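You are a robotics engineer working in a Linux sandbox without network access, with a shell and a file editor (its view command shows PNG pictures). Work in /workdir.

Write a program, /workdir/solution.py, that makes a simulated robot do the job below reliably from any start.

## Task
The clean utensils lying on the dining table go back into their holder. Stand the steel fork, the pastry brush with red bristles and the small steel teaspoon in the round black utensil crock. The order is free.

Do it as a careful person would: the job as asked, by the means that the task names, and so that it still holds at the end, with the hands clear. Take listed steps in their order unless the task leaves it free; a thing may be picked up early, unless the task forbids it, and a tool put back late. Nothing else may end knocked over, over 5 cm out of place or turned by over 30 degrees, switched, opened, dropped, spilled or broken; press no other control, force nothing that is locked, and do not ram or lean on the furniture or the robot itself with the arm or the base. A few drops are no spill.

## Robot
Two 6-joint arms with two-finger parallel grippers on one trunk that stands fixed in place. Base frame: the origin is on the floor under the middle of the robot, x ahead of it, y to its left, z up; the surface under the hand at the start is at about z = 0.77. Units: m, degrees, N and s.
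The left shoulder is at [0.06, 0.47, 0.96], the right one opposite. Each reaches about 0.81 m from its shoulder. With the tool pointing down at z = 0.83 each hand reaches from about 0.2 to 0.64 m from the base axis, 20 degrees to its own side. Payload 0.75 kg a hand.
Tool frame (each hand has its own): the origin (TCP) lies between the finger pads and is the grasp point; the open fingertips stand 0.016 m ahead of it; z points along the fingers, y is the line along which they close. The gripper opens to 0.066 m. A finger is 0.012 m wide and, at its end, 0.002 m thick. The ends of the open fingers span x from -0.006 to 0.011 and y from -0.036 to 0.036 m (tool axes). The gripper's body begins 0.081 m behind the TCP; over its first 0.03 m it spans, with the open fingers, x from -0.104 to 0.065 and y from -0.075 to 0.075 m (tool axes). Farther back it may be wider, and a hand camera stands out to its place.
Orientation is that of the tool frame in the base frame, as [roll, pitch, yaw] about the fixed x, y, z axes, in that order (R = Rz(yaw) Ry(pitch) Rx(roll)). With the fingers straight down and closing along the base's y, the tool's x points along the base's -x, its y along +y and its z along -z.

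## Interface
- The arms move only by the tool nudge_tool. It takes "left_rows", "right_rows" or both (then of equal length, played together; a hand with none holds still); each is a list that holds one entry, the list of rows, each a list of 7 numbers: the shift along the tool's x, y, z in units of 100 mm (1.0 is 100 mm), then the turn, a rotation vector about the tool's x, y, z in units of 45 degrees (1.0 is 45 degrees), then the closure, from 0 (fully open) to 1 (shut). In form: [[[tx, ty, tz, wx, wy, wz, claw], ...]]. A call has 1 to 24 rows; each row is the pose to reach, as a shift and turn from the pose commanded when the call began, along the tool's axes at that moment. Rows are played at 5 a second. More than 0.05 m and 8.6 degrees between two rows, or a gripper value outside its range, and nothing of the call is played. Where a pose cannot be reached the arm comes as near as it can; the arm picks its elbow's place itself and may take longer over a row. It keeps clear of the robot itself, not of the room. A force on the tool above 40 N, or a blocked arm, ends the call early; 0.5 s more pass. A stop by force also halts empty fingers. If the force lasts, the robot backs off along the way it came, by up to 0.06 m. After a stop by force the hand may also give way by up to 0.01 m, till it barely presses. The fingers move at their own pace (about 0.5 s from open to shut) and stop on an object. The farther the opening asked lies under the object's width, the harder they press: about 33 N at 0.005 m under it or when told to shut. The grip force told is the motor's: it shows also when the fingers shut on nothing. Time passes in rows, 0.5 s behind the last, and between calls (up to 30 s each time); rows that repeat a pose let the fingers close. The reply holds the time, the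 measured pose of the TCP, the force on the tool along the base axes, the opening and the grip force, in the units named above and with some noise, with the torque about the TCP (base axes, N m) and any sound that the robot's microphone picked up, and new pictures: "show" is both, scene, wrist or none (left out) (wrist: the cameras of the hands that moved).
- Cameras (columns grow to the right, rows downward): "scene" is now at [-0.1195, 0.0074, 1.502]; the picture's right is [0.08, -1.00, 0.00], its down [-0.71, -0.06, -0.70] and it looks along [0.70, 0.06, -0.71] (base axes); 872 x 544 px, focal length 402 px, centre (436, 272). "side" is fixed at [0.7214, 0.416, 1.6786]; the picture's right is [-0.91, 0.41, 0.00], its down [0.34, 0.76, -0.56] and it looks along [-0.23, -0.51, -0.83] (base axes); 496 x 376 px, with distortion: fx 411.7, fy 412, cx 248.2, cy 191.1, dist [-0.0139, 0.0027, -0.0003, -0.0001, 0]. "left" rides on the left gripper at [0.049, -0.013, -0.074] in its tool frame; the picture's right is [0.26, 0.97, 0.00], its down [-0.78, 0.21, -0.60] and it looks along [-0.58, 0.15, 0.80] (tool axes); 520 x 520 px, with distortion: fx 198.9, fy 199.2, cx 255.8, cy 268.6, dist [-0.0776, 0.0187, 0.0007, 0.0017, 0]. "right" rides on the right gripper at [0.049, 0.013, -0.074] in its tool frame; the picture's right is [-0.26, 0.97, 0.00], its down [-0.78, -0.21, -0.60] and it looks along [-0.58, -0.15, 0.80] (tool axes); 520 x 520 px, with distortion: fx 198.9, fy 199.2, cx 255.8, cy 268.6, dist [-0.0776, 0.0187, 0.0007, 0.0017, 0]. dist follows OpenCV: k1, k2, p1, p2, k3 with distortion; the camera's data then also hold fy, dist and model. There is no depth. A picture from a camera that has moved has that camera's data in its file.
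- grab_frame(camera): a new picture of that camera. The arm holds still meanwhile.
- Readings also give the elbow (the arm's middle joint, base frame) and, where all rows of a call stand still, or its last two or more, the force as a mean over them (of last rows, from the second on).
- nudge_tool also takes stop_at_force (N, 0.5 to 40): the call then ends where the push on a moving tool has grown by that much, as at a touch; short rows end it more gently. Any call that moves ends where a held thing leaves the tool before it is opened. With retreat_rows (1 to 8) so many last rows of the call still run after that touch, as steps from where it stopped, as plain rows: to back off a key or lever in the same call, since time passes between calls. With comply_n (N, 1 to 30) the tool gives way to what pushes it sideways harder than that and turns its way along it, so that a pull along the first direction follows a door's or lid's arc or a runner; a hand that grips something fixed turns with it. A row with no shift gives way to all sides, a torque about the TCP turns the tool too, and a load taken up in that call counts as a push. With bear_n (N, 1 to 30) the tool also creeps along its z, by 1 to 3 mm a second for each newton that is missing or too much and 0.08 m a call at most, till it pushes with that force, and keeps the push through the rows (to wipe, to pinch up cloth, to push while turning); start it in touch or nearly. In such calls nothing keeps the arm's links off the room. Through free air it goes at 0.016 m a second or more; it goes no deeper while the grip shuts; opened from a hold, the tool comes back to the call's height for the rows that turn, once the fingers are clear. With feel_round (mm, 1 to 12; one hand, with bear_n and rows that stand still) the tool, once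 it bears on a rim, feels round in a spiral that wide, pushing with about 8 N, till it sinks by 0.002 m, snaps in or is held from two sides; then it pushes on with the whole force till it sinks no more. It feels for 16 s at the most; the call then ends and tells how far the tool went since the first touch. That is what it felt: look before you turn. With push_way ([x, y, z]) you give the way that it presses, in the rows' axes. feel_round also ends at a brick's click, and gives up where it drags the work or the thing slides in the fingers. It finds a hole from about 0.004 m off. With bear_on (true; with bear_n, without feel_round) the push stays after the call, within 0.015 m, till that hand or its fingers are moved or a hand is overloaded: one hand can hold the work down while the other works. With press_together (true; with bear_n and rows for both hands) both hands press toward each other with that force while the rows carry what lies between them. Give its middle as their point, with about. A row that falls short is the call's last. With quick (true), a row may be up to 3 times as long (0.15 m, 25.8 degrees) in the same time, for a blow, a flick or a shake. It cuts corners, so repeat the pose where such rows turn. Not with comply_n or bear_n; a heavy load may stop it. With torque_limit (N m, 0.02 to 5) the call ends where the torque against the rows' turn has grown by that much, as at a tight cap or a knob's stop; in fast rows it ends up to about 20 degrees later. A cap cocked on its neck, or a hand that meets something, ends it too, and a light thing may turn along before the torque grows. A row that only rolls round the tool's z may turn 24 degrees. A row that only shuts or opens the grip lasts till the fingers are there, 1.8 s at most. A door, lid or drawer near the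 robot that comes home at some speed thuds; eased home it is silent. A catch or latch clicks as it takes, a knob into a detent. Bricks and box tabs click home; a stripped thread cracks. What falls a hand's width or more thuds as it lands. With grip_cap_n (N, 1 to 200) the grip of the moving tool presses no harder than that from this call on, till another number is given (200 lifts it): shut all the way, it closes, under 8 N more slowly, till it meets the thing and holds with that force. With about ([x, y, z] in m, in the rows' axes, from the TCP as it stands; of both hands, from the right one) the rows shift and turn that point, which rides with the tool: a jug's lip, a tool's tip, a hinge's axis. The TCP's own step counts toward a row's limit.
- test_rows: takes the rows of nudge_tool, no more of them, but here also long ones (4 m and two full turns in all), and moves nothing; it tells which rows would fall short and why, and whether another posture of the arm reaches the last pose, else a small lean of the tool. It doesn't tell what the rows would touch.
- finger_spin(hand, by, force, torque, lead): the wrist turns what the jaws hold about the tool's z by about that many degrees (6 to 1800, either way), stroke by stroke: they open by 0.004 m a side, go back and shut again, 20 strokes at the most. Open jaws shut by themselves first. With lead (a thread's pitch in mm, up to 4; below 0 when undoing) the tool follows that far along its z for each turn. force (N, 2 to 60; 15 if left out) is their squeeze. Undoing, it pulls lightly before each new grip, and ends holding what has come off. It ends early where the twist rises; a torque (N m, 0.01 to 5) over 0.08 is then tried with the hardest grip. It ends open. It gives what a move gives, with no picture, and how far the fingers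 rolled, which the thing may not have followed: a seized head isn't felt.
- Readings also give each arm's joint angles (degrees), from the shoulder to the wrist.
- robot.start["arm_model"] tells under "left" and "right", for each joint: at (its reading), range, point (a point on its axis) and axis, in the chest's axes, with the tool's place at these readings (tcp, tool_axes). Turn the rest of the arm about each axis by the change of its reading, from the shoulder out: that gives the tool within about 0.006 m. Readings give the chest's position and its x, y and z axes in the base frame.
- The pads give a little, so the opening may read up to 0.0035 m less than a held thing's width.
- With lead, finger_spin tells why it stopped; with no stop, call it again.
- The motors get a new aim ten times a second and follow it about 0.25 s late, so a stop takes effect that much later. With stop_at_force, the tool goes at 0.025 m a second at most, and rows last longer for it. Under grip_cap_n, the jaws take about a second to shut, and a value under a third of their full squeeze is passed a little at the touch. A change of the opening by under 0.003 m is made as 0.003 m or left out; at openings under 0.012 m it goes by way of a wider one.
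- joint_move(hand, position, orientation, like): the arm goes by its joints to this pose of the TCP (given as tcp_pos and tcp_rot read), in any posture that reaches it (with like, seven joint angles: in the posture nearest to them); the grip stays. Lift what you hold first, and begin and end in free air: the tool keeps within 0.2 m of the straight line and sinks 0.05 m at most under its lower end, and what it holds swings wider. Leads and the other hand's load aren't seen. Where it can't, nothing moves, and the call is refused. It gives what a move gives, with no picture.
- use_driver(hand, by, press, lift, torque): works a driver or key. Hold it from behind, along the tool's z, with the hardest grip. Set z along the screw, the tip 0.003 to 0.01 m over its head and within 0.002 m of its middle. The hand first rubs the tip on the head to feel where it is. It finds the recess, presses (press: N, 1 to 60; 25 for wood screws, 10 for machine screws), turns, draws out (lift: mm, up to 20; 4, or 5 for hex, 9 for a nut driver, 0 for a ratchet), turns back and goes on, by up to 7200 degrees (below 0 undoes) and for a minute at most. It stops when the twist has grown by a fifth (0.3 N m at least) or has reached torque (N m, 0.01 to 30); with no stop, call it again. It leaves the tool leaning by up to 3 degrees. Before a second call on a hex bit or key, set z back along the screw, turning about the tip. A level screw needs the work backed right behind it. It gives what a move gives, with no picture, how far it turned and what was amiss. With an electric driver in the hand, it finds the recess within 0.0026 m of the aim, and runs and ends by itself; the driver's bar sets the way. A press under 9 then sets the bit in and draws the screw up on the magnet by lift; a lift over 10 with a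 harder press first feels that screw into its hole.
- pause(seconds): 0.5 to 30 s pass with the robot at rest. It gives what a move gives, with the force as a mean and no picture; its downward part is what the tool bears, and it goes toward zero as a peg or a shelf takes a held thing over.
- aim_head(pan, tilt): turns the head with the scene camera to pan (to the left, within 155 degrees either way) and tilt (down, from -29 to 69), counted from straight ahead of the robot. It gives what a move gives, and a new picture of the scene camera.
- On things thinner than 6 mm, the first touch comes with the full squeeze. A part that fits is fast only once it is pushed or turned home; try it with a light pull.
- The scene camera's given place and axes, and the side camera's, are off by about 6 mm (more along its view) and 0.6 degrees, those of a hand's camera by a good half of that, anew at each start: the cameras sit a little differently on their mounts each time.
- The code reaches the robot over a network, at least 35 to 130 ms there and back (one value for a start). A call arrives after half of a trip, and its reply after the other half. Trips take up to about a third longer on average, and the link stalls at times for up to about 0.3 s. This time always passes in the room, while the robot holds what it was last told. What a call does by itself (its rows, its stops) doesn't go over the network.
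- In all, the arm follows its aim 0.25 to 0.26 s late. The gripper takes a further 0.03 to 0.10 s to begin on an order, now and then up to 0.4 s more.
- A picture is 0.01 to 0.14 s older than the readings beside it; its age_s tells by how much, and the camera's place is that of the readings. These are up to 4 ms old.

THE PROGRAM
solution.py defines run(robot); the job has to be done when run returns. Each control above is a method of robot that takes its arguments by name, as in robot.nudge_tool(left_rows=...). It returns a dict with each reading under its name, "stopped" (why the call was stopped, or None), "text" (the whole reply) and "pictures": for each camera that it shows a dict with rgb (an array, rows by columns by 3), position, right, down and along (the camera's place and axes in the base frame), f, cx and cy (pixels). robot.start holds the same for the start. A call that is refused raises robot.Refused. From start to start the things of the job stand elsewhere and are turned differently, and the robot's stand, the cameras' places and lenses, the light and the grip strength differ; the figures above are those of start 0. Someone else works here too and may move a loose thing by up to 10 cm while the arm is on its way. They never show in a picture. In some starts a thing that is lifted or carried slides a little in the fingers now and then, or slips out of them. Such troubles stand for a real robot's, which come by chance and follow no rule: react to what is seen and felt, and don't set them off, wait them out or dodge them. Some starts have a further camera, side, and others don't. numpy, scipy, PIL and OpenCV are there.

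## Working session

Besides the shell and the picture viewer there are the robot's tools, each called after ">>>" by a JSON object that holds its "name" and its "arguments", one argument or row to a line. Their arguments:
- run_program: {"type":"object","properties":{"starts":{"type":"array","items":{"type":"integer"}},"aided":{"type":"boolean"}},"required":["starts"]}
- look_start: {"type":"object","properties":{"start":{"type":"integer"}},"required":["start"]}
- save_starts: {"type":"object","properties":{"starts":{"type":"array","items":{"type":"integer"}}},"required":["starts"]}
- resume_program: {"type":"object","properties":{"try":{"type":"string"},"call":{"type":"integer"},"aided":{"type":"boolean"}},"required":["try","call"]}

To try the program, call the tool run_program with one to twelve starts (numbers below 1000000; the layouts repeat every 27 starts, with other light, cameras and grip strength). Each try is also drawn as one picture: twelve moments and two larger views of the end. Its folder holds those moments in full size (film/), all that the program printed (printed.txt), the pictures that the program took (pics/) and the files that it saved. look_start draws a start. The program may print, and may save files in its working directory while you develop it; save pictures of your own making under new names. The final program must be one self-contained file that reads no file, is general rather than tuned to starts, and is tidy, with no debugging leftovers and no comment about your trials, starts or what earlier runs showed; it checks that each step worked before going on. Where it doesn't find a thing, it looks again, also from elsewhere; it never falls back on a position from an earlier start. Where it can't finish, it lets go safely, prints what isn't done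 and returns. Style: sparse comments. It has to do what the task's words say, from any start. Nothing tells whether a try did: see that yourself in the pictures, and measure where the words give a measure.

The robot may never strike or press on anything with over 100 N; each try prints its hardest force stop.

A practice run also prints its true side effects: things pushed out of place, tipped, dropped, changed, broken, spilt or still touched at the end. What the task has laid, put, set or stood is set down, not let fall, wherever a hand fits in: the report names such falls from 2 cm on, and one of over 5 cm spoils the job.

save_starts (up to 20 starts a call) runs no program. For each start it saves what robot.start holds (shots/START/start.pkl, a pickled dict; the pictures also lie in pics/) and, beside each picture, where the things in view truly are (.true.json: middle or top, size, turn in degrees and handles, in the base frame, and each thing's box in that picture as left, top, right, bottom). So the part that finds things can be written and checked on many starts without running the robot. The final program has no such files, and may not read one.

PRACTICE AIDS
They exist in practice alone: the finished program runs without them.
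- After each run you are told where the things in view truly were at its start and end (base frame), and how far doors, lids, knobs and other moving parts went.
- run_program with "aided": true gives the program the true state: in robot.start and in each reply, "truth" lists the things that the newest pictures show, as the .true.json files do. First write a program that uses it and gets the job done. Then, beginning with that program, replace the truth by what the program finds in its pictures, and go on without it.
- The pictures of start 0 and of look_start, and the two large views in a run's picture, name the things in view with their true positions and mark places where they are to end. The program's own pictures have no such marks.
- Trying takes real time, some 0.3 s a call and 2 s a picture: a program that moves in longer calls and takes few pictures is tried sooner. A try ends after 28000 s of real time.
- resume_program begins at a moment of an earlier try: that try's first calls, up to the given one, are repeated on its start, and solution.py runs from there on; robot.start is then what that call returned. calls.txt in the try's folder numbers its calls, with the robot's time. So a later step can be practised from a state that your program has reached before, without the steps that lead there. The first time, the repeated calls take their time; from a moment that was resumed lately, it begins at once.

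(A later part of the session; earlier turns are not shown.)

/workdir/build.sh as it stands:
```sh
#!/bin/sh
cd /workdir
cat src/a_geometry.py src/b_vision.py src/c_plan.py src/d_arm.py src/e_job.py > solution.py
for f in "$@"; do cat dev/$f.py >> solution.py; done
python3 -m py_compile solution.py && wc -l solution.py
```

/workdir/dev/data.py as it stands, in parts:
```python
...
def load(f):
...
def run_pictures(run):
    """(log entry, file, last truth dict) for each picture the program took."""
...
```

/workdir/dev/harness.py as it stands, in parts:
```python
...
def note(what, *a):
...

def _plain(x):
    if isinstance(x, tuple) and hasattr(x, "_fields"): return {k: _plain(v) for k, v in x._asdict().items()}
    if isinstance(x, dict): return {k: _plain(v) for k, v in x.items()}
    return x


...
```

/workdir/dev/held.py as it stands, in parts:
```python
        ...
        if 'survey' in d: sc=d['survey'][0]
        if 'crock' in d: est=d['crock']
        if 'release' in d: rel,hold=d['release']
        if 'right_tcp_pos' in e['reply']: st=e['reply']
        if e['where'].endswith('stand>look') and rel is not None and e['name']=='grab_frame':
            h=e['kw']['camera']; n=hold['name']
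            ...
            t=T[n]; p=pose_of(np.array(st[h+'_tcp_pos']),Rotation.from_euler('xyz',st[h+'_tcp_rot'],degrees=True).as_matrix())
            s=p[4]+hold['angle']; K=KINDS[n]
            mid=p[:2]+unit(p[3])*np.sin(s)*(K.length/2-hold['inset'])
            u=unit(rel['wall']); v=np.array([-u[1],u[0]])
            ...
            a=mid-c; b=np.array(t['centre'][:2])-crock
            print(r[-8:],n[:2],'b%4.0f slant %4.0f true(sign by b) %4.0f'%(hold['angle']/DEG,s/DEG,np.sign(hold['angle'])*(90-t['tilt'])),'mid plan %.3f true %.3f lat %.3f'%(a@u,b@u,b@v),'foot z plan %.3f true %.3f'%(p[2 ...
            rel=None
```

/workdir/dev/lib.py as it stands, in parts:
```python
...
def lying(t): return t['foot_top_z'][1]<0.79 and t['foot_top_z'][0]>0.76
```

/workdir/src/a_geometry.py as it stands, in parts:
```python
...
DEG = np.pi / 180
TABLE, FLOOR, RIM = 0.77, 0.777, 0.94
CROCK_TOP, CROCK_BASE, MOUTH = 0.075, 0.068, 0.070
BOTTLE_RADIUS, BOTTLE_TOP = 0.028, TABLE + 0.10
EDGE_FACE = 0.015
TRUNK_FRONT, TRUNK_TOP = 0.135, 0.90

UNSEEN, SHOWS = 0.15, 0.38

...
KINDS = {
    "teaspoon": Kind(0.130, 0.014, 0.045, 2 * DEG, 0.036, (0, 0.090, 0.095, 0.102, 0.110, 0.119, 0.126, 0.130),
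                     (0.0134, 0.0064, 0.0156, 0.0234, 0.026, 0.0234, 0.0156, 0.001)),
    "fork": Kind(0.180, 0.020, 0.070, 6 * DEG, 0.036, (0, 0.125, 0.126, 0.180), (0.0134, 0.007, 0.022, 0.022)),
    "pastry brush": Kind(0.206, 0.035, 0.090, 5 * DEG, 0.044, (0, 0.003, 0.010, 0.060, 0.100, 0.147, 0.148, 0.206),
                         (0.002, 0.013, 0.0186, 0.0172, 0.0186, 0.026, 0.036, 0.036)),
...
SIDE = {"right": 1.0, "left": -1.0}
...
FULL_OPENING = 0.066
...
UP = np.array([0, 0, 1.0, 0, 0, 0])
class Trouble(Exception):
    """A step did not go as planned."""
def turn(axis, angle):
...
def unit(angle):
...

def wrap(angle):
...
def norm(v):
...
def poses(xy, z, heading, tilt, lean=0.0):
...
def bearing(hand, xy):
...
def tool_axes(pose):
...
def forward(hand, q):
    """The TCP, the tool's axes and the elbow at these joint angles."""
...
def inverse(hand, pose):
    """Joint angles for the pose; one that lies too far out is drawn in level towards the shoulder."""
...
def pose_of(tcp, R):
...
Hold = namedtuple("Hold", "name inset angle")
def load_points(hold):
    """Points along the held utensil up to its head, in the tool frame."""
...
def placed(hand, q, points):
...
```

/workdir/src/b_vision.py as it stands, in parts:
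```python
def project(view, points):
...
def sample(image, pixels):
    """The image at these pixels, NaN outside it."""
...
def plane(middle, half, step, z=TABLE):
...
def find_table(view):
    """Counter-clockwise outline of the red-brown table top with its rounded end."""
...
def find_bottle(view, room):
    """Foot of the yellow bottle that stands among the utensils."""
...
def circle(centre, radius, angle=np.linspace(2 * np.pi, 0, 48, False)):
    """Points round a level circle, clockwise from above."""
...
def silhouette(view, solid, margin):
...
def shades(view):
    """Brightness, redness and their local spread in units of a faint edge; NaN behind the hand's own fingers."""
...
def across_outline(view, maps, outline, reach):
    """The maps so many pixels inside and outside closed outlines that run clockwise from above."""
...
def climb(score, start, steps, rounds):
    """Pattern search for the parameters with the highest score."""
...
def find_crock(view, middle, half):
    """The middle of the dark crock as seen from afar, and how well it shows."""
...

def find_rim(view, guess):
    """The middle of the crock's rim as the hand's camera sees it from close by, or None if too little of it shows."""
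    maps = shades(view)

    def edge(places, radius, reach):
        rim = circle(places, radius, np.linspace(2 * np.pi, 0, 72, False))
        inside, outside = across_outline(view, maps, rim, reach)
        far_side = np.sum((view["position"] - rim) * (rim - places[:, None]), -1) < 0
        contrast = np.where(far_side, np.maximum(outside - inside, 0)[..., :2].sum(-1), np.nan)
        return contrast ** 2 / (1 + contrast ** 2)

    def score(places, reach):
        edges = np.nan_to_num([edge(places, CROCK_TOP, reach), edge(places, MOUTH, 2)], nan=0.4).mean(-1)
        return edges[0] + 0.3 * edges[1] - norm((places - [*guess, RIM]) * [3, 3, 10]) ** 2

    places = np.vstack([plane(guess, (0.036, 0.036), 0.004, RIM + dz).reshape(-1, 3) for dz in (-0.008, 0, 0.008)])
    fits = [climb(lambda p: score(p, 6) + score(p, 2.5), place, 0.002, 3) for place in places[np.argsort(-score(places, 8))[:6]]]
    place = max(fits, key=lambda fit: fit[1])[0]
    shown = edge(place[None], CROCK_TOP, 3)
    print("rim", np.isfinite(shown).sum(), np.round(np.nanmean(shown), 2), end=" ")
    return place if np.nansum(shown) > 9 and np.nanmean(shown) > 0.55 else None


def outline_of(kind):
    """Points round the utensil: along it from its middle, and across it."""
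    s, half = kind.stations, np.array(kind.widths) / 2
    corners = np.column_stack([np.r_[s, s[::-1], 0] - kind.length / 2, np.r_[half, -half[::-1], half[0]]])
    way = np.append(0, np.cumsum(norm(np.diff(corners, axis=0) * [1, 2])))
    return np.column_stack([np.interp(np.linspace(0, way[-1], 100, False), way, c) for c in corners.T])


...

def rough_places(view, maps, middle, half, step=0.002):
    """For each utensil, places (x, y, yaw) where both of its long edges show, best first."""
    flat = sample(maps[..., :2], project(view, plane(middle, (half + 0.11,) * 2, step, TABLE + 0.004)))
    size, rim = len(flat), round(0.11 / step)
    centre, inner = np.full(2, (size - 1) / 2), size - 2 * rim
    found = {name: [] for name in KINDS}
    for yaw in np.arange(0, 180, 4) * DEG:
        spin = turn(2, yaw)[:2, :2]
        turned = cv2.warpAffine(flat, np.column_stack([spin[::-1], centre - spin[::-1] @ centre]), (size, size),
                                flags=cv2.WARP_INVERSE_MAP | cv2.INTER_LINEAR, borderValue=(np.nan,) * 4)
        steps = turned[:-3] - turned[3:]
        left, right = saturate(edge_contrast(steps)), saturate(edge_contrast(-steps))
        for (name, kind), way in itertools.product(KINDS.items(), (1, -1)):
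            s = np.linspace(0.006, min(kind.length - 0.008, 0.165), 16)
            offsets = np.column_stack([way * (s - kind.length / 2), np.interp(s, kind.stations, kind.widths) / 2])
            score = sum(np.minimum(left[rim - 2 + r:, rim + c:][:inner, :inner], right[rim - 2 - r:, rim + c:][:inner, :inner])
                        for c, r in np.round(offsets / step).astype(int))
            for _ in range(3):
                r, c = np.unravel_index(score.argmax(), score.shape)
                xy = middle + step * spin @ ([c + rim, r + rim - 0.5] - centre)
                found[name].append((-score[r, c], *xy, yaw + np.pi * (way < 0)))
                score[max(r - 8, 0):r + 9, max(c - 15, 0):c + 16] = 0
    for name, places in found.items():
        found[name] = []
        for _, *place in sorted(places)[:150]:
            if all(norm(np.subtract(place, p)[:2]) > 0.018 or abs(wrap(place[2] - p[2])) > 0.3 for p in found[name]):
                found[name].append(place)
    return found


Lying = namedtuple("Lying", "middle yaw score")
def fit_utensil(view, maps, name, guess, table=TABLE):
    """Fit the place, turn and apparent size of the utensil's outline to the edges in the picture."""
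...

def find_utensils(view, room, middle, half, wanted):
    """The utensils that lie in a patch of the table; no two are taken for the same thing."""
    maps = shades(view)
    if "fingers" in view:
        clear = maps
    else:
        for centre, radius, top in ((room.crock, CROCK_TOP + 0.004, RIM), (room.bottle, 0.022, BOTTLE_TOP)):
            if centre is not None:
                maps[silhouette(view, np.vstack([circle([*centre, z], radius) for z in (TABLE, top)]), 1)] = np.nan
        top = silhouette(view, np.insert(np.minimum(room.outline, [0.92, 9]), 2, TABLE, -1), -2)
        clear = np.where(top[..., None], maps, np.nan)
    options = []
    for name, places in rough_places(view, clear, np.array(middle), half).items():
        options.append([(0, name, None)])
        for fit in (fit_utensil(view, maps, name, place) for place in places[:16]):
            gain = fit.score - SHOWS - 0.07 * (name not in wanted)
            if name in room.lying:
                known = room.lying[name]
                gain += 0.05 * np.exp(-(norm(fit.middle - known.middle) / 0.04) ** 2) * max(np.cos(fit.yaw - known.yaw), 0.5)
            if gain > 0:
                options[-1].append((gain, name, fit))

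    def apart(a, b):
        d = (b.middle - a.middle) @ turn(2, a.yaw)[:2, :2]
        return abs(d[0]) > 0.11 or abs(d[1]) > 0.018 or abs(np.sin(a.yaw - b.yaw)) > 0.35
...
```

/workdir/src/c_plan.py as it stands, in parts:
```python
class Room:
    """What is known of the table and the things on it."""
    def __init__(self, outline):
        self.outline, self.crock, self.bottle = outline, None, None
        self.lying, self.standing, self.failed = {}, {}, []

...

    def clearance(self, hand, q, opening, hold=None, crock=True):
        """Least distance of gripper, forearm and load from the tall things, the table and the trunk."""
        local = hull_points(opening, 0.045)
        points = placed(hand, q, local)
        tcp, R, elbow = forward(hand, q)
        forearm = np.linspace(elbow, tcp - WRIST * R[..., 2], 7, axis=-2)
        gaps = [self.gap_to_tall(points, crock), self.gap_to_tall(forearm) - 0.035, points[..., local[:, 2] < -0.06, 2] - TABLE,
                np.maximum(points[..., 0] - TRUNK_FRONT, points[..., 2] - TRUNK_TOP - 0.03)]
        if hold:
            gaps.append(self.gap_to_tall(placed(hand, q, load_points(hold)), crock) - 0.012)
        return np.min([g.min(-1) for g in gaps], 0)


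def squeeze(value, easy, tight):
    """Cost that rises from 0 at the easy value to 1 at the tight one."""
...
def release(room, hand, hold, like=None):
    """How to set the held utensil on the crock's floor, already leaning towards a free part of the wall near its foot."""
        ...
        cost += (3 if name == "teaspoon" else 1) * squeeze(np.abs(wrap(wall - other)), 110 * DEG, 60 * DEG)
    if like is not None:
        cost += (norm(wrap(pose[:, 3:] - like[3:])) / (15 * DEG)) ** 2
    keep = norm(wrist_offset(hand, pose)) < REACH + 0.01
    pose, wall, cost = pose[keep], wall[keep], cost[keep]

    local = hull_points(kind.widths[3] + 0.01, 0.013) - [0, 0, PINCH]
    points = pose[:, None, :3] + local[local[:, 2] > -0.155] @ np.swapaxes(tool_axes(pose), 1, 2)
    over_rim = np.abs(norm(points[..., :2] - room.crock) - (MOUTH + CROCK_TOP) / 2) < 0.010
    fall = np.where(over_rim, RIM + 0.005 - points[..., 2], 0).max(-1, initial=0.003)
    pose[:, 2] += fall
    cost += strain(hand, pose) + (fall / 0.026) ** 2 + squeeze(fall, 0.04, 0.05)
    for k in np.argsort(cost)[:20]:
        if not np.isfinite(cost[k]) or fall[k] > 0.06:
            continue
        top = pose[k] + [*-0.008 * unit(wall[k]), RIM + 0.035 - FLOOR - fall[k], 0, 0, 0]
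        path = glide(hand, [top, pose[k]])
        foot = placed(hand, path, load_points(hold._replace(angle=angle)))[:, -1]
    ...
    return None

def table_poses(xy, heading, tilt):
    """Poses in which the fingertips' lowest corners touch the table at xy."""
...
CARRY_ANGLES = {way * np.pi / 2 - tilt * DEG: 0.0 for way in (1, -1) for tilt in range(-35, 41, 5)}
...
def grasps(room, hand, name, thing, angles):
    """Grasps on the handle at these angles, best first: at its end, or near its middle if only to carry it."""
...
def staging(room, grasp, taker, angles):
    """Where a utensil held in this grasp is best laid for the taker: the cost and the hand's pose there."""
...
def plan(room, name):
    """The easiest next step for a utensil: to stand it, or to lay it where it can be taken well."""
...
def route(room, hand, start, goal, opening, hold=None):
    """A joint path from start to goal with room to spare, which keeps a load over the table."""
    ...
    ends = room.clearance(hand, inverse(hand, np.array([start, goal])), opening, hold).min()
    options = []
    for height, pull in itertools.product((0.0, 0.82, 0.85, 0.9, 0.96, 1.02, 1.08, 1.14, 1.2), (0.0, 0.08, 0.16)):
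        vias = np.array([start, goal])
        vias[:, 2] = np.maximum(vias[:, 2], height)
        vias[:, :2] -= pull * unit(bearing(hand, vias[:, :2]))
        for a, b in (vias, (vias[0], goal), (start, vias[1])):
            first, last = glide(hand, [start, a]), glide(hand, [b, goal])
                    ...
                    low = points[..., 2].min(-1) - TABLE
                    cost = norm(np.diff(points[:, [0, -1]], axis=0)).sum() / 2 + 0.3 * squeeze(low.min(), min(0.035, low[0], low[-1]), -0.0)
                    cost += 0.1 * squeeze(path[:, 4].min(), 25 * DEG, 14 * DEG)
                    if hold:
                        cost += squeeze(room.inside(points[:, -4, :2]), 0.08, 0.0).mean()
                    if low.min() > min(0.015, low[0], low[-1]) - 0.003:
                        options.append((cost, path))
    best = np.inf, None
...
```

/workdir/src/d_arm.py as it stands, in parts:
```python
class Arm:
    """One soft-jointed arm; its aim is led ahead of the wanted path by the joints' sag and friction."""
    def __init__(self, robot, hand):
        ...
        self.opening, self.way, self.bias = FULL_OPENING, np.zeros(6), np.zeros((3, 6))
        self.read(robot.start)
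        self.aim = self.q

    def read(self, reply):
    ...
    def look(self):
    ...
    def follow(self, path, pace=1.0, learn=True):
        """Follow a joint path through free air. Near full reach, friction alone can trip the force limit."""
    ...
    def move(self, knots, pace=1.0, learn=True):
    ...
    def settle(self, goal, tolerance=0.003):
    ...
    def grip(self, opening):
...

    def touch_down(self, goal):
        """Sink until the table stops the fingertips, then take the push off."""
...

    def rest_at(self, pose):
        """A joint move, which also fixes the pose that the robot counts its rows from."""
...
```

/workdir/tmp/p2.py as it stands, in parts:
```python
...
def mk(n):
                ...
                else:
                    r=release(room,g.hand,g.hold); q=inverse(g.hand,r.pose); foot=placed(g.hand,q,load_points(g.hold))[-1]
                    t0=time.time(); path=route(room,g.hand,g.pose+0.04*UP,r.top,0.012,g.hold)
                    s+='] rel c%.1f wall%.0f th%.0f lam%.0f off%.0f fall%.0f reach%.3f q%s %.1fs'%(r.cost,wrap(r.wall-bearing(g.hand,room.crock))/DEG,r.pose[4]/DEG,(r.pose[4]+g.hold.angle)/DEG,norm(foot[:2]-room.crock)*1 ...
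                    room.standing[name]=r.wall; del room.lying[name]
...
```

```bash
cd /workdir && python3 - <<'EOF'
s=open('src/b_vision.py').read()
a=s.index('def find_rim'); b=s.index('def outline_of')
s=s[:a]+'''def find_rim(view, guess):
    """The middle of the crock's rim as the hand's camera sees it from close by, or None if too little of it shows."""
    maps = shades(view)

    def edges(places, reach):
        """How the rim's outer edge shows against the room, and its inner edge against the dark inside."""
        rims = np.array([circle(places, radius, np.linspace(2 * np.pi, 0, 72, False)) for radius in (CROCK_TOP, MOUTH)])
        inside, outside = across_outline(view, maps, rims, reach)
        contrast = np.maximum(outside - inside, 0)[..., :2].sum(-1)
        contrast[0, np.sum((view["position"] - rims[0]) * (rims[0] - places[:, None]), -1) > 0] = np.nan
        return contrast ** 2 / (1 + contrast ** 2)

    def score(places, reach):
        return np.nan_to_num(edges(places, reach), nan=0.4).mean((0, 2)) - norm((places - [*guess, RIM]) * [2, 2, 8]) ** 2

    places = np.vstack([plane(guess, (0.036, 0.036), 0.004, RIM + dz).reshape(-1, 3) for dz in (-0.008, 0, 0.008)])
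    fits = [climb(lambda p: score(p, 4) + score(p, 2), place, 0.002, 3) for place in places[np.argsort(-score(places, 7))[:8]]]
    place = max(fits, key=lambda fit: fit[1])[0]
    shown = edges(place[None], 3)
    print("rim", np.isfinite(shown).sum(), np.round(np.nanmean(shown), 2), end=" ")
    return place if np.nansum(shown) > 16 and np.nanmean(shown) > 0.45 else None


'''+s[b:]
open('src/b_vision.py','w').write(s)
EOF
python3 tmp/c2.py | sed 's/scene again[^|]*|//'
python3 - <<'EOF'
s=open('/workdir/tmp/p2.py').read()
s=s.replace("foot=placed(g.hand,q,load_points(g.hold))[-1]","foot=placed(g.hand,q,load_points(g.hold._replace(angle=g.hold.angle-np.sign(g.hold.angle)*KINDS[name].droop)))[-1]")
s=s.replace("th%.0f lam%.0f off","th%.0f l%.0f off").replace("(r.pose[4]+g.hold.angle)/DEG","r.pose[5]/DEG")
open('/workdir/tmp/p2.py','w').write(s)
EOF
(python3 tmp/p2.py 0 2 8 > tmp/pa.txt &  python3 tmp/p2.py 24 16 15 > tmp/pb.txt; wait); cat tmp/pa.txt tmp/pb.txt
```

```text
135  rim 118 0.35 None | rim 108 0.2 None | 
135  rim 120 0.53 [ 12. -19.   9.] | rim 44 0.37 None | 
136  rim 50 0.8 [ 2. -5. -7.] | rim 80 0.7 [ 3. -5. -7.] | 
136  rim 119 0.67 [ 5. -9.  5.] | rim 64 0.48 [-13. -25.  14.] | 
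136  rim 44 0.63 [ 1.  5. -2.] | rim 101 0.8 [ 2.  7. -0.] | 
138  rim 61 0.74 [ 1.  7. -3.] | rim 76 0.64 [ 1.  1. -1.] | 
138  rim 67 0.77 [ 1. -5. -6.] | rim 53 0.7 [11.  1. -6.] | 
138  rim 67 0.66 [13.  6.  7.] | rim 100 0.65 [16.  3.  5.] | 
145  rim 30 0.81 [ 2. -4. -8.] | rim 67 0.7 [  4.  -5. -10.] | 
145  rim 67 0.7 [16.  6.  2.] | rim 43 0.48 [ -2. -13.   7.] | 
145  rim 54 0.67 [ 4. -4. -4.] | rim 104 0.81 [11. -6. -8.] | 
== 0 r 0.748
  te [0.9s l c13.4/0.0 t10 b-100 sk0 in45 ->(0.47 0.13 45)] [0.2s r c10.9/10.9 t35 b55 sk0 in14] rel c10.1 wall-150 th-65 l0 off20 fall59 reach0.559 q[69 41 97] 0.2s
  fo [0.4s r c5.6/1.8 t-30 b120 sk-10 in119 ->(0.52 -0.19 -60)] [0.2s r c1.6/1.6 t-20 b-70 sk0 in20] rel c1.6 wall112 th73 l-9 off20 fall22 reach0.563 q[-84  39  86] 0.2s
  pa [0.2s r c3.5/3.5 t10 b80 sk0 in35] rel c2.8 wall-68 th-68 l-7 off20 fall14 reach0.586 q[ -53   26 -113] 0.2s
== 2 r 0.752
  te [1.5s l c13.0/0.0 t-10 b-80 sk0 in45 ->(0.46 0.14 45)] [0.2s r c10.9/10.9 t35 b55 sk0 in14] rel c10.0 wall154 th-65 l0 off20 fall59 reach0.554 q[-69  36 -97] 0.1s
  fo [0.6s r c4.2/0.2 t-25 b115 sk0 in70 ->(0.49 -0.13 -45)] [0.2s r c1.8/1.8 t-25 b-65 sk0 in20] rel c1.7 wall-116 th68 l9 off20 fall21 reach0.562 q[ 73  34 -75] 0.1s
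  pa [0.3s r c9.9/9.9 t40 b50 sk3 in35] rel c7.0 wall-161 th-58 l0 off20 fall6 reach0.540 q[ 53  29 116] 0.2s
== 8 r 0.743
  te [0.5s l c12.6/0.0 t0 b90 sk0 in45 ->(0.43 0.10 60)] [0.3s r c9.9/9.9 t20 b70 sk0 in14] rel c9.8 wall-69 th-60 l-8 off12 fall55 reach0.589 q[ -37   33 -126] 0.1s
  fo [0.3s r c0.8/0.8 t-25 b-65 sk0 in20] rel c0.7 wall148 th72 l0 off20 fall18 reach0.543 q[-85  44 101] 0.1s
  pa [0.3s l c3.0/3.0 t10 b80 sk0 in35] rel c2.6 wall161 th-88 l0 off20 fall13 reach0.584 q[113  30  62] 0.1s
== 24 r 0.718
  te [0.7s l c9.5/0.0 t-10 b-80 sk0 in45 ->(0.44 0.05 15)] [0.3s r c6.6/6.6 t20 b70 sk0 in14] rel c6.5 wall13 th-56 l0 off12 fall47 reach0.589 q[ 24  33 150] 0.1s
  fo [0.5s l c15.1/10.7 t40 b-130 sk40 in119 ->(0.50 -0.03 90)] [0.3s r c0.9/0.9 t-25 b-65 sk0 in20] rel c0.7 wall140 th72 l0 off20 fall18 reach0.548 q[-82  54 102] 0.1s
  pa [0.8s l c3.0/0.0 t-5 b95 sk0 in90 ->(0.47 0.11 45)] [0.3s r c0.8/0.8 t25 b65 sk0 in35] rel c0.6 wall-137 th-73 l0 off20 fall8 reach0.557 q[81 58 79] 0.2s
== 16 r 0.725
  te [0.6s l c9.8/0.0 t-20 b110 sk0 in45 ->(0.40 0.12 75)] [0.3s r c7.3/7.3 t20 b70 sk0 in14] rel c7.1 wall10 th-56 l0 off12 fall47 reach0.594 q[ 18  34 158] 0.2s
  fo [0.2s r c0.9/0.9 t25 b65 sk0 in20] rel c0.7 wall152 th-72 l0 off20 fall18 reach0.513 q[-93  39 -70] 0.1s
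  pa [0.3s l c4.5/1.0 t30 b-120 sk0 in122 ->(0.50 0.02 90)] [0.3s r c0.9/0.9 t-25 b-65 sk0 in35] rel c0.7 wall-110 th69 l9 off20 fall10 reach0.554 q[ 78  42 -83] 0.2s
== 15 r 0.470
  te [2.2s r c3.6/3.6 t40 b50 sk-6 in14] rel c0.4 wall113 th-32 l0 off20 fall15 reach0.513 q[27 89 55] 0.2s
  fo [0.7s r c0.5/0.5 t-15 b-75 sk0 in20] rel c0.2 wall-37 th56 l0 off20 fall8 reach0.393 q[-78  39 106] 0.1s
  pa [1.0s r c5.2/2.0 t-30 b120 sk0 in153 ->(0.46 -0.10 135)] [0.7s r c0.8/0.8 t15 b75 sk0 in35] rel c0.6 wall-142 th-61 l-9 off20 fall10 reach0.465 q[-55  93 -45] 0.2s
```

```bash
cd /workdir && python3 - <<'EOF'
s=open('src/b_vision.py').read()
s=s.replace('''    print("rim", np.isfinite(shown).sum(), np.round(np.nanmean(shown), 2), end=" ")
''','').replace("np.nanmean(shown) > 0.45","np.nanmean(shown) > 0.5")
a=s.index('def find_utensils'); b=s.index('    options = []',a)
s=s[:a]+'''def find_utensils(view, room, middle, half, wanted):
    """The utensils that lie in a patch of the table; no two are taken for the same thing."""
    maps = clear = shades(view)
    if view["position"][2] > RIM + 0.1:
        for centre, radius, top in ((room.crock, CROCK_TOP + 0.004, RIM), (room.bottle, 0.022, BOTTLE_TOP)):
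            if centre is not None:
                maps[silhouette(view, np.vstack([circle([*centre, z], radius) for z in (TABLE, top)]), 1)] = np.nan
    options = []
    for name, places in rough_places(view, maps, room, np.array(middle), half).items():
'''+s[s.index("        options.append([(0, name, None)])"):]
s=s.replace("    maps = clear = shades(view)\n","    maps = shades(view)\n")
s=s.replace('''def rough_places(view, maps, middle, half, step=0.002):''','''def rough_places(view, maps, room, middle, half, step=0.002):''')
s=s.replace('''    flat = sample(maps[..., :2], project(view, plane(middle, (half + 0.11,) * 2, step, TABLE + 0.004)))
''','''    points = plane(middle, (half + 0.11,) * 2, step, TABLE + 0.004)
    flat = sample(maps[..., :2], project(view, points))
    if half > 0.1:
        flat[(room.inside(points[::4, ::4, :2]).repeat(4, 0).repeat(4, 1)[:len(flat), :len(flat)] < 0.005) | (points[..., 0] > FAR)] = np.nan
''')
s=s.replace('''            gain = fit.score - SHOWS - 0.07 * (name not in wanted)
''','''            gain = fit.score - SHOWS - 0.07 * (name not in wanted) - 0.03 * sum(norm(fit.middle - xy) < 0.03 for xy in room.misses)
''')
open('src/b_vision.py','w').write(s)

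s=open('src/a_geometry.py').read()
s=s.replace("EDGE_FACE = 0.015\n","EDGE_FACE, FAR = 0.015, 0.92\n").replace("UNSEEN, SHOWS = 0.15, 0.38","UNSEEN, SHOWS, CROCK_SHOWS = 0.15, 0.38, 0.45")
open('src/a_geometry.py','w').write(s)

s=open('src/c_plan.py').read()
s=s.replace("self.lying, self.standing, self.failed = {}, {}, []","self.lying, self.standing, self.failed, self.misses = {}, {}, [], []")
s=s.replace('''    def clearance(self,''','''    def drop_risk(self, points):
        """How likely a thing that slips here is to go over the table's edge or to hit the bottle."""
        xy, spread = points[..., :2], 0.05 + 0.7 * np.minimum(points[..., 2] - TABLE, 0.18)
        risk = squeeze(self.inside(xy) / spread, 1, 0.3)
        return risk if self.bottle is None else risk + 0.4 * squeeze(norm(xy - self.bottle) / spread, 1, 0.3)

    def clearance(self,''')
s=s.replace('''    over_rim = np.abs(norm(points[..., :2] - room.crock) - (MOUTH + CROCK_TOP) / 2) < 0.010
    fall = np.where(over_rim, RIM + 0.005 - points[..., 2], 0).max(-1, initial=0.003)
''','''    xy = points[..., :2] - room.crock
    below = RIM * (np.abs(norm(xy) - (MOUTH + CROCK_TOP) / 2) < 0.010)
    for name, other in room.standing.items():
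        below = np.maximum(below, (FLOOR + KINDS[name].length) * (norm(xy - 0.06 * unit(other)) < 0.03))
    fall = (below + 0.005 - points[..., 2]).max(-1, initial=0.003)
''')
s=s.replace("(fall / 0.026) ** 2 + squeeze(fall, 0.04, 0.05)","(fall / 0.032) ** 2 + (fall > 0.048)").replace("fall[k] > 0.06:","fall[k] > 0.068:")
s=s.replace('''    for height, pull in itertools.product((0.0, 0.82, 0.85, 0.9, 0.96, 1.02, 1.08, 1.14, 1.2), (0.0, 0.08, 0.16)):
        vias = np.array([start, goal])
        vias[:, 2] = np.maximum(vias[:, 2], height)
        vias[:, :2] -= pull * unit(bearing(hand, vias[:, :2]))
''','''    drawn_in = -unit(bearing(hand, np.array([start[:2], goal[:2]])))
    shifts = [0 * drawn_in, 0.08 * drawn_in, 0.16 * drawn_in]
    if hold:
        shifts += [[share * ([0.58, room.outline[:, 1].mean()] - start[:2]), [0, 0]] for share in (0.35, 0.7)]
    for height, shift in itertools.product((0.0, 0.82, 0.85, 0.9, 0.96, 1.02, 1.08, 1.14, 1.2), shifts):
        vias = np.array([start, goal])
        vias[:, 2] = np.maximum(vias[:, 2], height)
        vias[:, :2] += shift
''')
s=s.replace('''                    cost = norm(np.diff(points[:, [0, -1]], axis=0)).sum() / 2 + 0.3 * squeeze(low.min(), min(0.035, low[0], low[-1]), -0.0)
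''','''                    steps = norm(np.diff(points[:, [0, -1]], axis=0)).mean(1)
                    cost = steps.sum() + 0.3 * squeeze(low.min(), min(0.035, low[0], low[-1]), 0.0)
''')
s=s.replace('''                        cost += squeeze(room.inside(points[:, -4, :2]), 0.08, 0.0).mean()
''','''                        cost += steps @ room.drop_risk(points[1:, [-8, -4]]).mean(1) / 0.15
''')
open('src/c_plan.py','w').write(s)

s=open('src/d_arm.py').read()
s=s.replace("        self.read(robot.start)\n        self.aim = self.q\n","        self.read(robot.start)\n        self.aim, self.load = self.q, None\n")
open('src/d_arm.py','w').write(s)
EOF
cat > src/e_job.py <<'EOF'


class Job:
    def __init__(self, robot):
        self.robot, self.room = robot, None
        self.arms = {hand: Arm(robot, hand) for hand in SIDE}
        self.todo, self.troubles, self.sought = list(KINDS), dict.fromkeys(KINDS, 0), set()

    def travel(self, arm, goal, pace=1.0):
        hold = arm.load.hold if arm.load else None
        arm.follow(route(self.room, arm.hand, arm.pose, goal, max(arm.opening, arm.width), hold), pace)

    def clear_hands(self):
        """Put back whatever is still held and take both hands out of the way."""
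        for arm in self.arms.values():
            if arm.load and arm.width > 0.003:
                self.lay_down(arm, arm.load.pose)
            arm.load = None
            if arm.pose[2] < 0.84:
                arm.grip(max(arm.opening, 0.03))
                arm.move([arm.pose + 0.05 * UP], 0.5)
            rest = np.array([0.27, -0.45 * SIDE[arm.hand], 1.12, 0, 0, 0])
            if norm(arm.pose[:3] - rest[:3]) > 0.02:
                if self.room:
                    self.travel(arm, rest)
                arm.rest_at(rest)

    def survey(self):
        for pan, tilt in ((0, 47), (-20, 38), (20, 38)):
            view = self.robot.aim_head(pan=pan, tilt=tilt)["pictures"]["scene"]
            crock, score = find_crock(view, (0.62, 0), (0.28, 0.56))
            if score > CROCK_SHOWS:
                break
        else:
            raise Trouble("the crock is not to be seen")
        room = self.room = self.room or Room(find_table(view))
        bottle = find_bottle(view, room)
        room.crock, room.bottle = crock, room.bottle if bottle is None else bottle
        room.lying = find_utensils(view, room, (0.55, room.outline[:, 1].mean()), 0.5, self.todo)
        self.todo = [name for name in KINDS if name in self.todo or name in room.lying]
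        note("survey", room.crock, room.lying, score)

    def search(self, name):
        """Look for a utensil with the hands' cameras: on both sides of the crock, then over the open table."""
        room = self.room
        away = np.arctan2(room.crock[1], room.crock[0])
        spots = [room.crock + 0.08 * unit(away) + 0.16 * unit(away + side * np.pi / 2) for side in (1, -1)]
        for spot in spots + [np.array([0.55, room.outline[:, 1].mean() + y]) for y in (0.2, -0.2)]:
            arm = self.arms["left" if spot[1] > 0.05 else "right"]
            pose = poses(spot, 1.1, bearing(arm.hand, spot), 20 * DEG)
            arm.opening = FULL_OPENING
            self.travel(arm, pose_of(*forward(arm.hand, inverse(arm.hand, pose - 0.03 * np.r_[unit(pose[3]), 0, 0, 0, 0]))[:2]))
            found = find_utensils(arm.look(), room, spot, 0.25, self.todo)
            note("search", spot, found)
            self.clear_hands()
            if name in found:
                room.lying[name] = found[name]
                return
        self.sought.add(name)

    def look_closely(self, arm, name, table=TABLE):
        view, known = arm.look(), self.room.lying[name]
        maps = shades(view)
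        fits = [fit_utensil(view, maps, name, [*known.middle + turn(2, known.yaw)[:2, :2] @ shift, known.yaw], table)
                for shift in ((0, 0), (0, 0.005), (0, -0.005), (0.012, 0), (-0.012, 0))]
        best = max(fits, key=lambda fit: fit.score)
        note("closely", best)
        return best if best.score > SHOWS - 0.05 else None

    def refit(self, grasp, angles, seen):
        """The grasp on the utensil as it is now seen that is most like this one."""
        name = grasp.hold.name
        if seen is None:
            self.room.misses.append(self.room.lying[name].middle)
            raise Trouble("it is not where it was seen")
        self.room.lying[name] = seen

        def change(other):
            return np.abs(wrap(other.pose[3:] - grasp.pose[3:])).sum() / (8 * DEG) + norm(other.pose[:2] - grasp.pose[:2]) / 0.03

        best = min(grasps(self.room, grasp.hand, name, seen, angles), key=lambda g: g.cost + change(g), default=None)
        if best is None or change(best) > 6 or best.cost > grasp.cost + 6:
            raise Trouble("it cannot be taken as planned")
        note("refit", seen, best)
        return best

    def pick(self, grasp, angles):
        """Take the utensil, aiming with the hand's camera."""
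        arm, room, name = self.arms[grasp.hand], self.room, grasp.hold.name
        kind = KINDS[name]
        arm.opening = FULL_OPENING
        self.travel(arm, grasp.pose + 0.09 * UP)
        grasp = self.refit(grasp, angles, find_utensils(arm.look(), room, room.lying[name].middle, 0.07, self.todo).get(name))
        arm.opening = kind.opening
        arm.move([grasp.pose + 0.07 * UP, grasp.pose + 0.03 * UP], 0.4)
        grasp = self.refit(grasp, angles, self.look_closely(arm, name) or room.lying[name])
        goal, inset = grasp.pose, grasp.hold.inset
        for _ in range(3):
            arm.settle(goal + 0.018 * UP)
            arm.touch_down(goal)
            seen, ahead = self.look_closely(arm, name, TABLE + min(arm.pose[2] - goal[2], 0.005)), 0.0
            if seen is None:
                break
            room.lying[name] = seen
            goal = table_poses(seen.middle + (inset - kind.length / 2) * unit(seen.yaw), goal[3], goal[4])
            ahead, aside = (arm.pose[:2] - goal[:2]) @ turn(2, seen.yaw)[:2, :2]
            note("touch", ahead, aside, arm.pose[2] - goal[2])
            if abs(aside) < 0.007 and abs(ahead) < max(0.005, 0.35 * inset):
                break
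            arm.move([arm.pose + 0.018 * UP], 0.3, False)
        else:
            raise Trouble("the fingers do not come down beside it")
        arm.grip(0)
        if not 0.003 < arm.width < max(kind.widths) + 0.003:
            room.misses.append(room.lying[name].middle)
            raise Trouble("the fingers missed it")
        arm.load = grasp._replace(hold=Hold(name, inset + ahead, np.sign(grasp.hold.angle) * np.pi / 2 - arm.pose[4]))
        room.misses.clear()
        self.sought.clear()
        arm.move([arm.pose + 0.04 * UP], 0.4, False)
        arm.check_load()
        return arm

    def lay_down(self, arm, goal):
        self.travel(arm, goal + 0.04 * UP, 0.6)
        arm.check_load()
        arm.touch_down(goal)
        arm.let_go(KINDS[arm.load.hold.name].opening)
        arm.move([arm.pose + 0.07 * UP], 0.5)

    def relay(self, step):
        """Lay the utensil where it can be taken by the end of its handle."""
        arm = self.pick(step.grasp, CARRY_ANGLES)
        goal = staging(self.room, arm.load, step.taker, step.angles)[1]
        if goal is None:
            raise Trouble("there is no free place to lay it")
        self.lay_down(arm, goal)

    def crock_moved(self):
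        crock, score = find_crock(self.robot.grab_frame(camera="scene")["pictures"]["scene"], self.room.crock, (0.13, 0.13))
        note("crock", crock, score)
        if score > CROCK_SHOWS and norm(crock - self.room.crock) > 0.012:
            self.room.crock = crock
            return True
        return False

    def way_in(self, arm, like=None):
        way = release(self.room, arm.hand, arm.load.hold, like)
        if way is None:
            raise Trouble("there is no way into the crock")
        note("release", way, arm.load.hold)
        return way

    def stand(self, step):
        arm, room = self.pick(step.grasp, step.angles), self.room
        name, way = arm.load.hold.name, self.way_in(arm)
        self.travel(arm, way.top, 0.7)
        while self.crock_moved():
            way = self.way_in(arm, way.pose)
            self.travel(arm, way.top, 0.7)
        try:
            arm.move([0.4 * way.top + 0.6 * way.pose], 0.4)
            rim, rise = find_rim(arm.look(), room.crock), 0.0
            note("rim", rim)
            if rim is not None:
                room.crock, rise = rim[:2], np.clip(rim[2] - RIM, -0.006, 0.008)
                way = self.way_in(arm, way.pose)
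            elif self.crock_moved():
                raise Trouble("the crock has been moved")
            goal = way.pose + rise * UP
            arm.move([goal + 0.025 * UP], 0.3)
            arm.settle(goal + 0.025 * UP)
            arm.move([goal], 0.15, False)
            arm.check_load()
            debug_look(arm)
            arm.let_go(arm.width + 0.011)
            self.todo.remove(name)
            room.standing[name] = way.wall
        finally:
            arm.move([way.top if arm.load else 0.7 * way.top + 0.3 * way.pose], 0.4, False)

    def step(self):
        """Bring one utensil a step further; False if nothing more can be done."""
        room = self.room
        for name in sorted(self.todo, key=lambda name: self.troubles[name] // 3):
            if self.troubles[name] >= 9:
                continue
            step = None
            try:
                if name not in room.lying and name not in self.sought:
                    self.search(name)
                if name in room.lying:
                    room.standing.pop(name, None)
                    step = plan(room, name)
                if step:
                    note("plan", step.cost, step.grasp, step.taker)
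                    (self.relay if step.taker else self.stand)(step)
                    return True
            except (Trouble, self.robot.Refused) as trouble:
                print(f"{name}: {str(trouble).split(';')[0]}")
                self.troubles[name] += 1
                room.failed += [step.grasp.pose] if step else []
                return True
        return False


def run(robot):
    job = Job(robot)
    for steps_left in range(30, -3, -1):
        try:
            job.clear_hands()
            job.survey()
            if steps_left <= 0 or not job.step():
                break
        except (Trouble, robot.Refused) as trouble:
            print(str(trouble).split(";")[0])
    for name in job.todo:
        print(f"Not done: the {name} " + ("still lies on the table." if job.room and name in job.room.lying else "is not to be seen."))
    if not job.todo:
        print("The teaspoon, the fork and the pastry brush stand in the crock.")
EOF
python3 - <<'EOF'
s=open('/workdir/src/d_arm.py').read()
s=s.replace('''    def touch_down(self''','''    def check_load(self):
        if self.width < 0.003:
            raise Trouble("it has left the fingers")

    def let_go(self, opening):
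        self.grip(opening)
        if self.width < opening - 0.006:
            raise Trouble("the fingers do not open")
        self.load = None

    def touch_down(self''')
open('/workdir/src/d_arm.py','w').write(s)
s=open('/workdir/dev/harness.py').read()
s=s.replace("def _plain(x):","def debug_look(arm):\n    arm.look()\n\n\ndef _plain(x):")
open('/workdir/dev/harness.py','w').write(s)
s=open('/workdir/dev/held.py').read()
s=s.replace("if 'crock' in d: est=d['crock']","if 'rim' in d: est=(d['rim'][0],1) if d['rim'][0] is not None else (np.array([*sc,RIM]),0)").replace("'stand>look'","'debug_look>look'").replace("s=p[4]+hold['angle']; K=KINDS[n]","K=KINDS[n]; a_=hold['angle']-np.sign(hold['angle'])*K.droop; D=tool_axes(p)@[-np.sin(a_),0,np.cos(a_)]; s=p[4]+a_")
s=s.replace("mid=p[:2]+unit(p[3])*np.sin(s)*(K.length/2-hold['inset'])","mid=p[:2]+D[:2]*(K.length/2-hold['inset'])").replace("p[2]-np.cos(s)*(K.length-hold['inset'])","p[2]+D[2]*(K.length-hold['inset'])").replace("'b%4.0f slant","'l%3.0f'%(p[5]/DEG),'b%4.0f slant")
open('/workdir/dev/held.py','w').write(s)
EOF
./build.sh harness; cat > tmp/v9.py <<'EOF'
exec(open('/workdir/dev/lib.py').read())
import time
bad=0
for r in sorted(glob.glob('/workdir/runs/014_*')):
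    room=None
    for p in run_pictures(r):
        if p['name']!='aim_head': continue
        v=load(p['file']); 
        if room is None: room=Room(find_table(v))
        room.crock,s=find_crock(v,(0.62,0),(0.28,0.56)); room.bottle=find_bottle(v,room); t0=time.time()
        f=find_utensils(v,room,(0.55,room.outline[:,1].mean()),0.5,p['todo']); old=p['data']['survey'][1]
        if set(f)!=set(old) or any(norm(f[k].middle-old[k]['middle'])>0.004 for k in f): print(r,p['n'],f,old)
        room.lying=f
    print(r,'ok %.1f'%(time.time()-t0))
EOF
python3 tmp/v9.py
```

```text
1125 solution.py
/workdir/runs/014_start135 ok 1.9
/workdir/runs/014_start136 ok 1.7
/workdir/runs/014_start138 ok 2.1
/workdir/runs/014_start145 ok 1.5
```

```bash
cd /workdir && python3 - <<'EOF'
s=open('src/e_job.py').read()
s=s.replace('''        note("closely", best)
        return best if best.score > SHOWS - 0.05 else None
''','''        note("closely", best)
        if best.score < GONE:
            raise Trouble("it is no longer there")
        return best if best.score > SHOWS - 0.05 else None
''')
s=s.replace('''        name, way = arm.load.hold.name, self.way_in(arm)
        self.travel(arm, way.top, 0.7)
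        while self.crock_moved():
            way = self.way_in(arm, way.pose)
            self.travel(arm, way.top, 0.7)
''','''        name, way = arm.load.hold.name, self.way_in(arm)
        self.travel(arm, way.top, 0.7)
        if self.crock_moved():
            way = self.way_in(arm, way.pose)
            self.travel(arm, way.top, 0.7)
''')
open('src/e_job.py','w').write(s)
s=open('src/a_geometry.py').read()
s=s.replace("UNSEEN, SHOWS, CROCK_SHOWS = 0.15, 0.38, 0.45","UNSEEN, GONE, SHOWS, CROCK_SHOWS = 0.15, 0.21, 0.38, 0.45")
open('src/a_geometry.py','w').write(s)
EOF
./build.sh harness
cat > tmp/mc.py <<'EOF'
"""where do slipped utensils land, and is there a plan then?"""
import sys; sys.path.insert(0,'/workdir/tmp')
exec(open('/workdir/tmp/p2.py').read().split("if __name__")[0])
rng=np.random.default_rng(int(sys.argv[1])); out=[]
for n in map(int,sys.argv[2:]):
    room=mk(n)
    for name in KINDS:
        for _ in range(3):
            p=plan(room,name); g=p.grasp
            if not p.taker: break
            c,pose=staging(room,g,p.taker,p.angles); yaw=pose[3]+np.pi*(g.hold.angle<0)
            room.lying[name]=Lying(pose[:2]+(KINDS[name].length/2-g.hold.inset)*unit(yaw),yaw,1)
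        r=release(room,g.hand,g.hold); path=route(room,g.hand,g.pose+0.04*UP,r.top,0.012,g.hold)
        pts=placed(g.hand,path,load_points(g.hold)); keep=room.lying[name]
        w=np.append(0,norm(np.diff(pts[:,[0,-1]],axis=0)).mean(1)); L=KINDS[name].length
        s='%d %s len%.2f risk%.2f '%(n,name[:2],w.sum(),(w@room.drop_risk(pts[:,[0,4]]).mean(1))/w.sum())
        for k in rng.choice(len(w),4,p=w/w.sum()):
            h=pts[k,4,2]-TABLE
            for _ in range(50):
                xy=pts[k,[0,4],:2].mean(0)+rng.normal(0,0.01+0.2*min(h,0.2),2); yaw=rng.uniform(-np.pi,np.pi)
                body=xy+np.linspace(-L/2,L/2,9)[:,None]*unit(yaw)
                if norm(body-room.crock).min()>0.075 and (room.bottle is None or norm(body-room.bottle).min()>0.03): break
            if room.inside(xy)<0: s+=' OFF'; continue
            room.lying[name]=Lying(xy,yaw,1); q=plan(room,name)
            s+=' %.0f'%q.cost if q else ' NONE(%.2f %.2f y%.0f)'%(*xy,yaw/DEG)
        print(s,flush=True)
        room.standing[name]=r.wall; del room.lying[name]
EOF
nohup python3 tmp/mc.py 1 $(seq 0 26) > tmp/mc.txt 2>&1 &
```

```text
1127 solution.py
```

>>> {"name": "run_program", "arguments": {
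  "starts": [162,164,170,186,178,177],
  "aided": true
}}

```text
start 162: the program ran to its end; ended at 335 s after 160 calls; force stops 0; side effects: none; picture: runs/015_start162/film.png
truly, at the start (base frame, m): teaspoon middle [0.548, 0.199, 0.772], turned 177.0 degrees; utensil crock middle [0.749, -0.179, 0.855], turned 138.0 degrees; pastry brush middle [0.493, 0.031, 0.776], turned 8.0 degrees; fork middle [0.585, -0.17, 0.772], turned -93.0 degrees
truly, at the end (base frame, m): teaspoon middle [0.722, -0.217, 0.837], turned 71.0 degrees; utensil crock middle [0.749, -0.179, 0.855], turned 138.0 degrees; pastry brush middle [0.778, -0.209, 0.906], turned 154.0 degrees; fork middle [0.759, -0.174, 0.846], turned 177.0 degrees
teaspoon: it is no longer there
teaspoon: stopped in row 3 (right hand): the held thing left the tool
The teaspoon, the fork and the pastry brush stand in the crock.

start 164: the program ran to its end; ended at 476 s after 243 calls; force stops 0; side effects: none; picture: runs/015_start164/film.png
truly, at the start (base frame, m): teaspoon middle [0.43, 0.147, 0.772], turned 123.0 degrees; utensil crock middle [0.772, -0.229, 0.855], turned 94.0 degrees; pastry brush middle [0.622, 0.093, 0.776], turned 38.0 degrees; fork middle [0.503, -0.083, 0.772], turned 159.0 degrees
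truly, at the end (base frame, m): teaspoon middle [0.718, -0.234, 0.838], turned -3.0 degrees; utensil crock middle [0.772, -0.229, 0.855], turned 94.0 degrees; pastry brush middle [0.762, -0.188, 0.878], turned -74.0 degrees; fork middle [0.74, -0.266, 0.862], turned 35.0 degrees
teaspoon: stopped in row 16 (right hand): the held thing left the tool
pastry brush: stopped in row 12 (right hand): the held thing left the tool
pastry brush: stopped in row 9 (right hand): the held thing left the tool
pastry brush: stopped in row 11 (right hand): the held thing left the tool
pastry brush: stopped in row 7 (right hand): the held thing left the tool
The teaspoon, the fork and the pastry brush stand in the crock.

start 170: the program ran to its end; ended at 374 s after 178 calls; force stops 0; side effects: none; picture: runs/015_start170/film.png
truly, at the start (base frame, m): teaspoon middle [0.579, 0.228, 0.772], turned -16.0 degrees; utensil crock middle [0.69, -0.077, 0.855], turned -67.0 degrees; pastry brush middle [0.551, 0.075, 0.776], turned -96.0 degrees; fork middle [0.457, -0.088, 0.772], turned 96.0 degrees
truly, at the end (base frame, m): teaspoon middle [0.647, -0.07, 0.836], turned -34.0 degrees; utensil crock middle [0.69, -0.077, 0.855], turned -67.0 degrees; pastry brush middle [0.675, -0.024, 0.877], turned -68.0 degrees; fork middle [0.684, -0.123, 0.862], turned 44.0 degrees
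teaspoon: there is no way into the crock
teaspoon: there is no way into the crock
The teaspoon, the fork and the pastry brush stand in the crock.

start 186: the program ran to its end; ended at 281 s after 137 calls; force stops 0; side effects: none; picture: runs/015_start186/film.png
truly, at the start (base frame, m): teaspoon middle [0.533, 0.252, 0.772], turned -152.0 degrees; utensil crock middle [0.712, -0.169, 0.855], turned -20.0 degrees; pastry brush middle [0.488, 0.123, 0.776], turned -4.0 degrees; fork middle [0.649, 0.084, 0.772], turned 74.0 degrees
truly, at the end (base frame, m): teaspoon middle [0.692, -0.216, 0.838], turned 96.0 degrees; utensil crock middle [0.712, -0.169, 0.855], turned -20.0 degrees; pastry brush middle [0.687, -0.16, 0.877], turned 0.0 degrees; fork middle [0.649, 0.084, 0.772], turned 74.0 degrees
teaspoon: stopped in row 12 (right hand): the held thing left the tool
pastry brush: stopped in row 8 (left hand): the held thing left the tool
Not done: the fork still lies on the table.

start 178: the program ran to its end; ended at 289 s after 139 calls; force stops 0; side effects: none; picture: runs/015_start178/film.png
truly, at the start (base frame, m): teaspoon middle [0.486, 0.235, 0.772], turned 1.0 degrees; utensil crock middle [0.741, -0.221, 0.855], turned 22.0 degrees; pastry brush middle [0.678, 0.135, 0.776], turned 156.0 degrees; fork middle [0.453, 0.068, 0.772], turned 69.0 degrees
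truly, at the end (base frame, m): teaspoon middle [0.778, -0.235, 0.835], turned 179.0 degrees; utensil crock middle [0.741, -0.221, 0.855], turned 22.0 degrees; pastry brush middle [0.711, -0.266, 0.877], turned 43.0 degrees; fork middle [0.689, -0.212, 0.863], turned -21.0 degrees
The teaspoon, the fork and the pastry brush stand in the crock.

start 177: the program ran to its end; ended at 196 s after 91 calls; force stops 0; side effects: none; picture: runs/015_start177/film.png
truly, at the start (base frame, m): teaspoon middle [0.539, 0.095, 0.772], turned 86.0 degrees; utensil crock middle [0.516, -0.356, 0.855], turned 89.0 degrees; pastry brush middle [0.609, -0.041, 0.776], turned 177.0 degrees; fork middle [0.43, -0.151, 0.772], turned -89.0 degrees
truly, at the end (base frame, m): teaspoon middle [0.633, 0.086, 0.772], turned 71.0 degrees; utensil crock middle [0.516, -0.356, 0.855], turned 89.0 degrees; pastry brush middle [0.5, -0.397, 0.875], turned 73.0 degrees; fork middle [0.542, -0.326, 0.861], turned -130.0 degrees
teaspoon: it is no longer there
Not done: the teaspoon still lies on the table.
```

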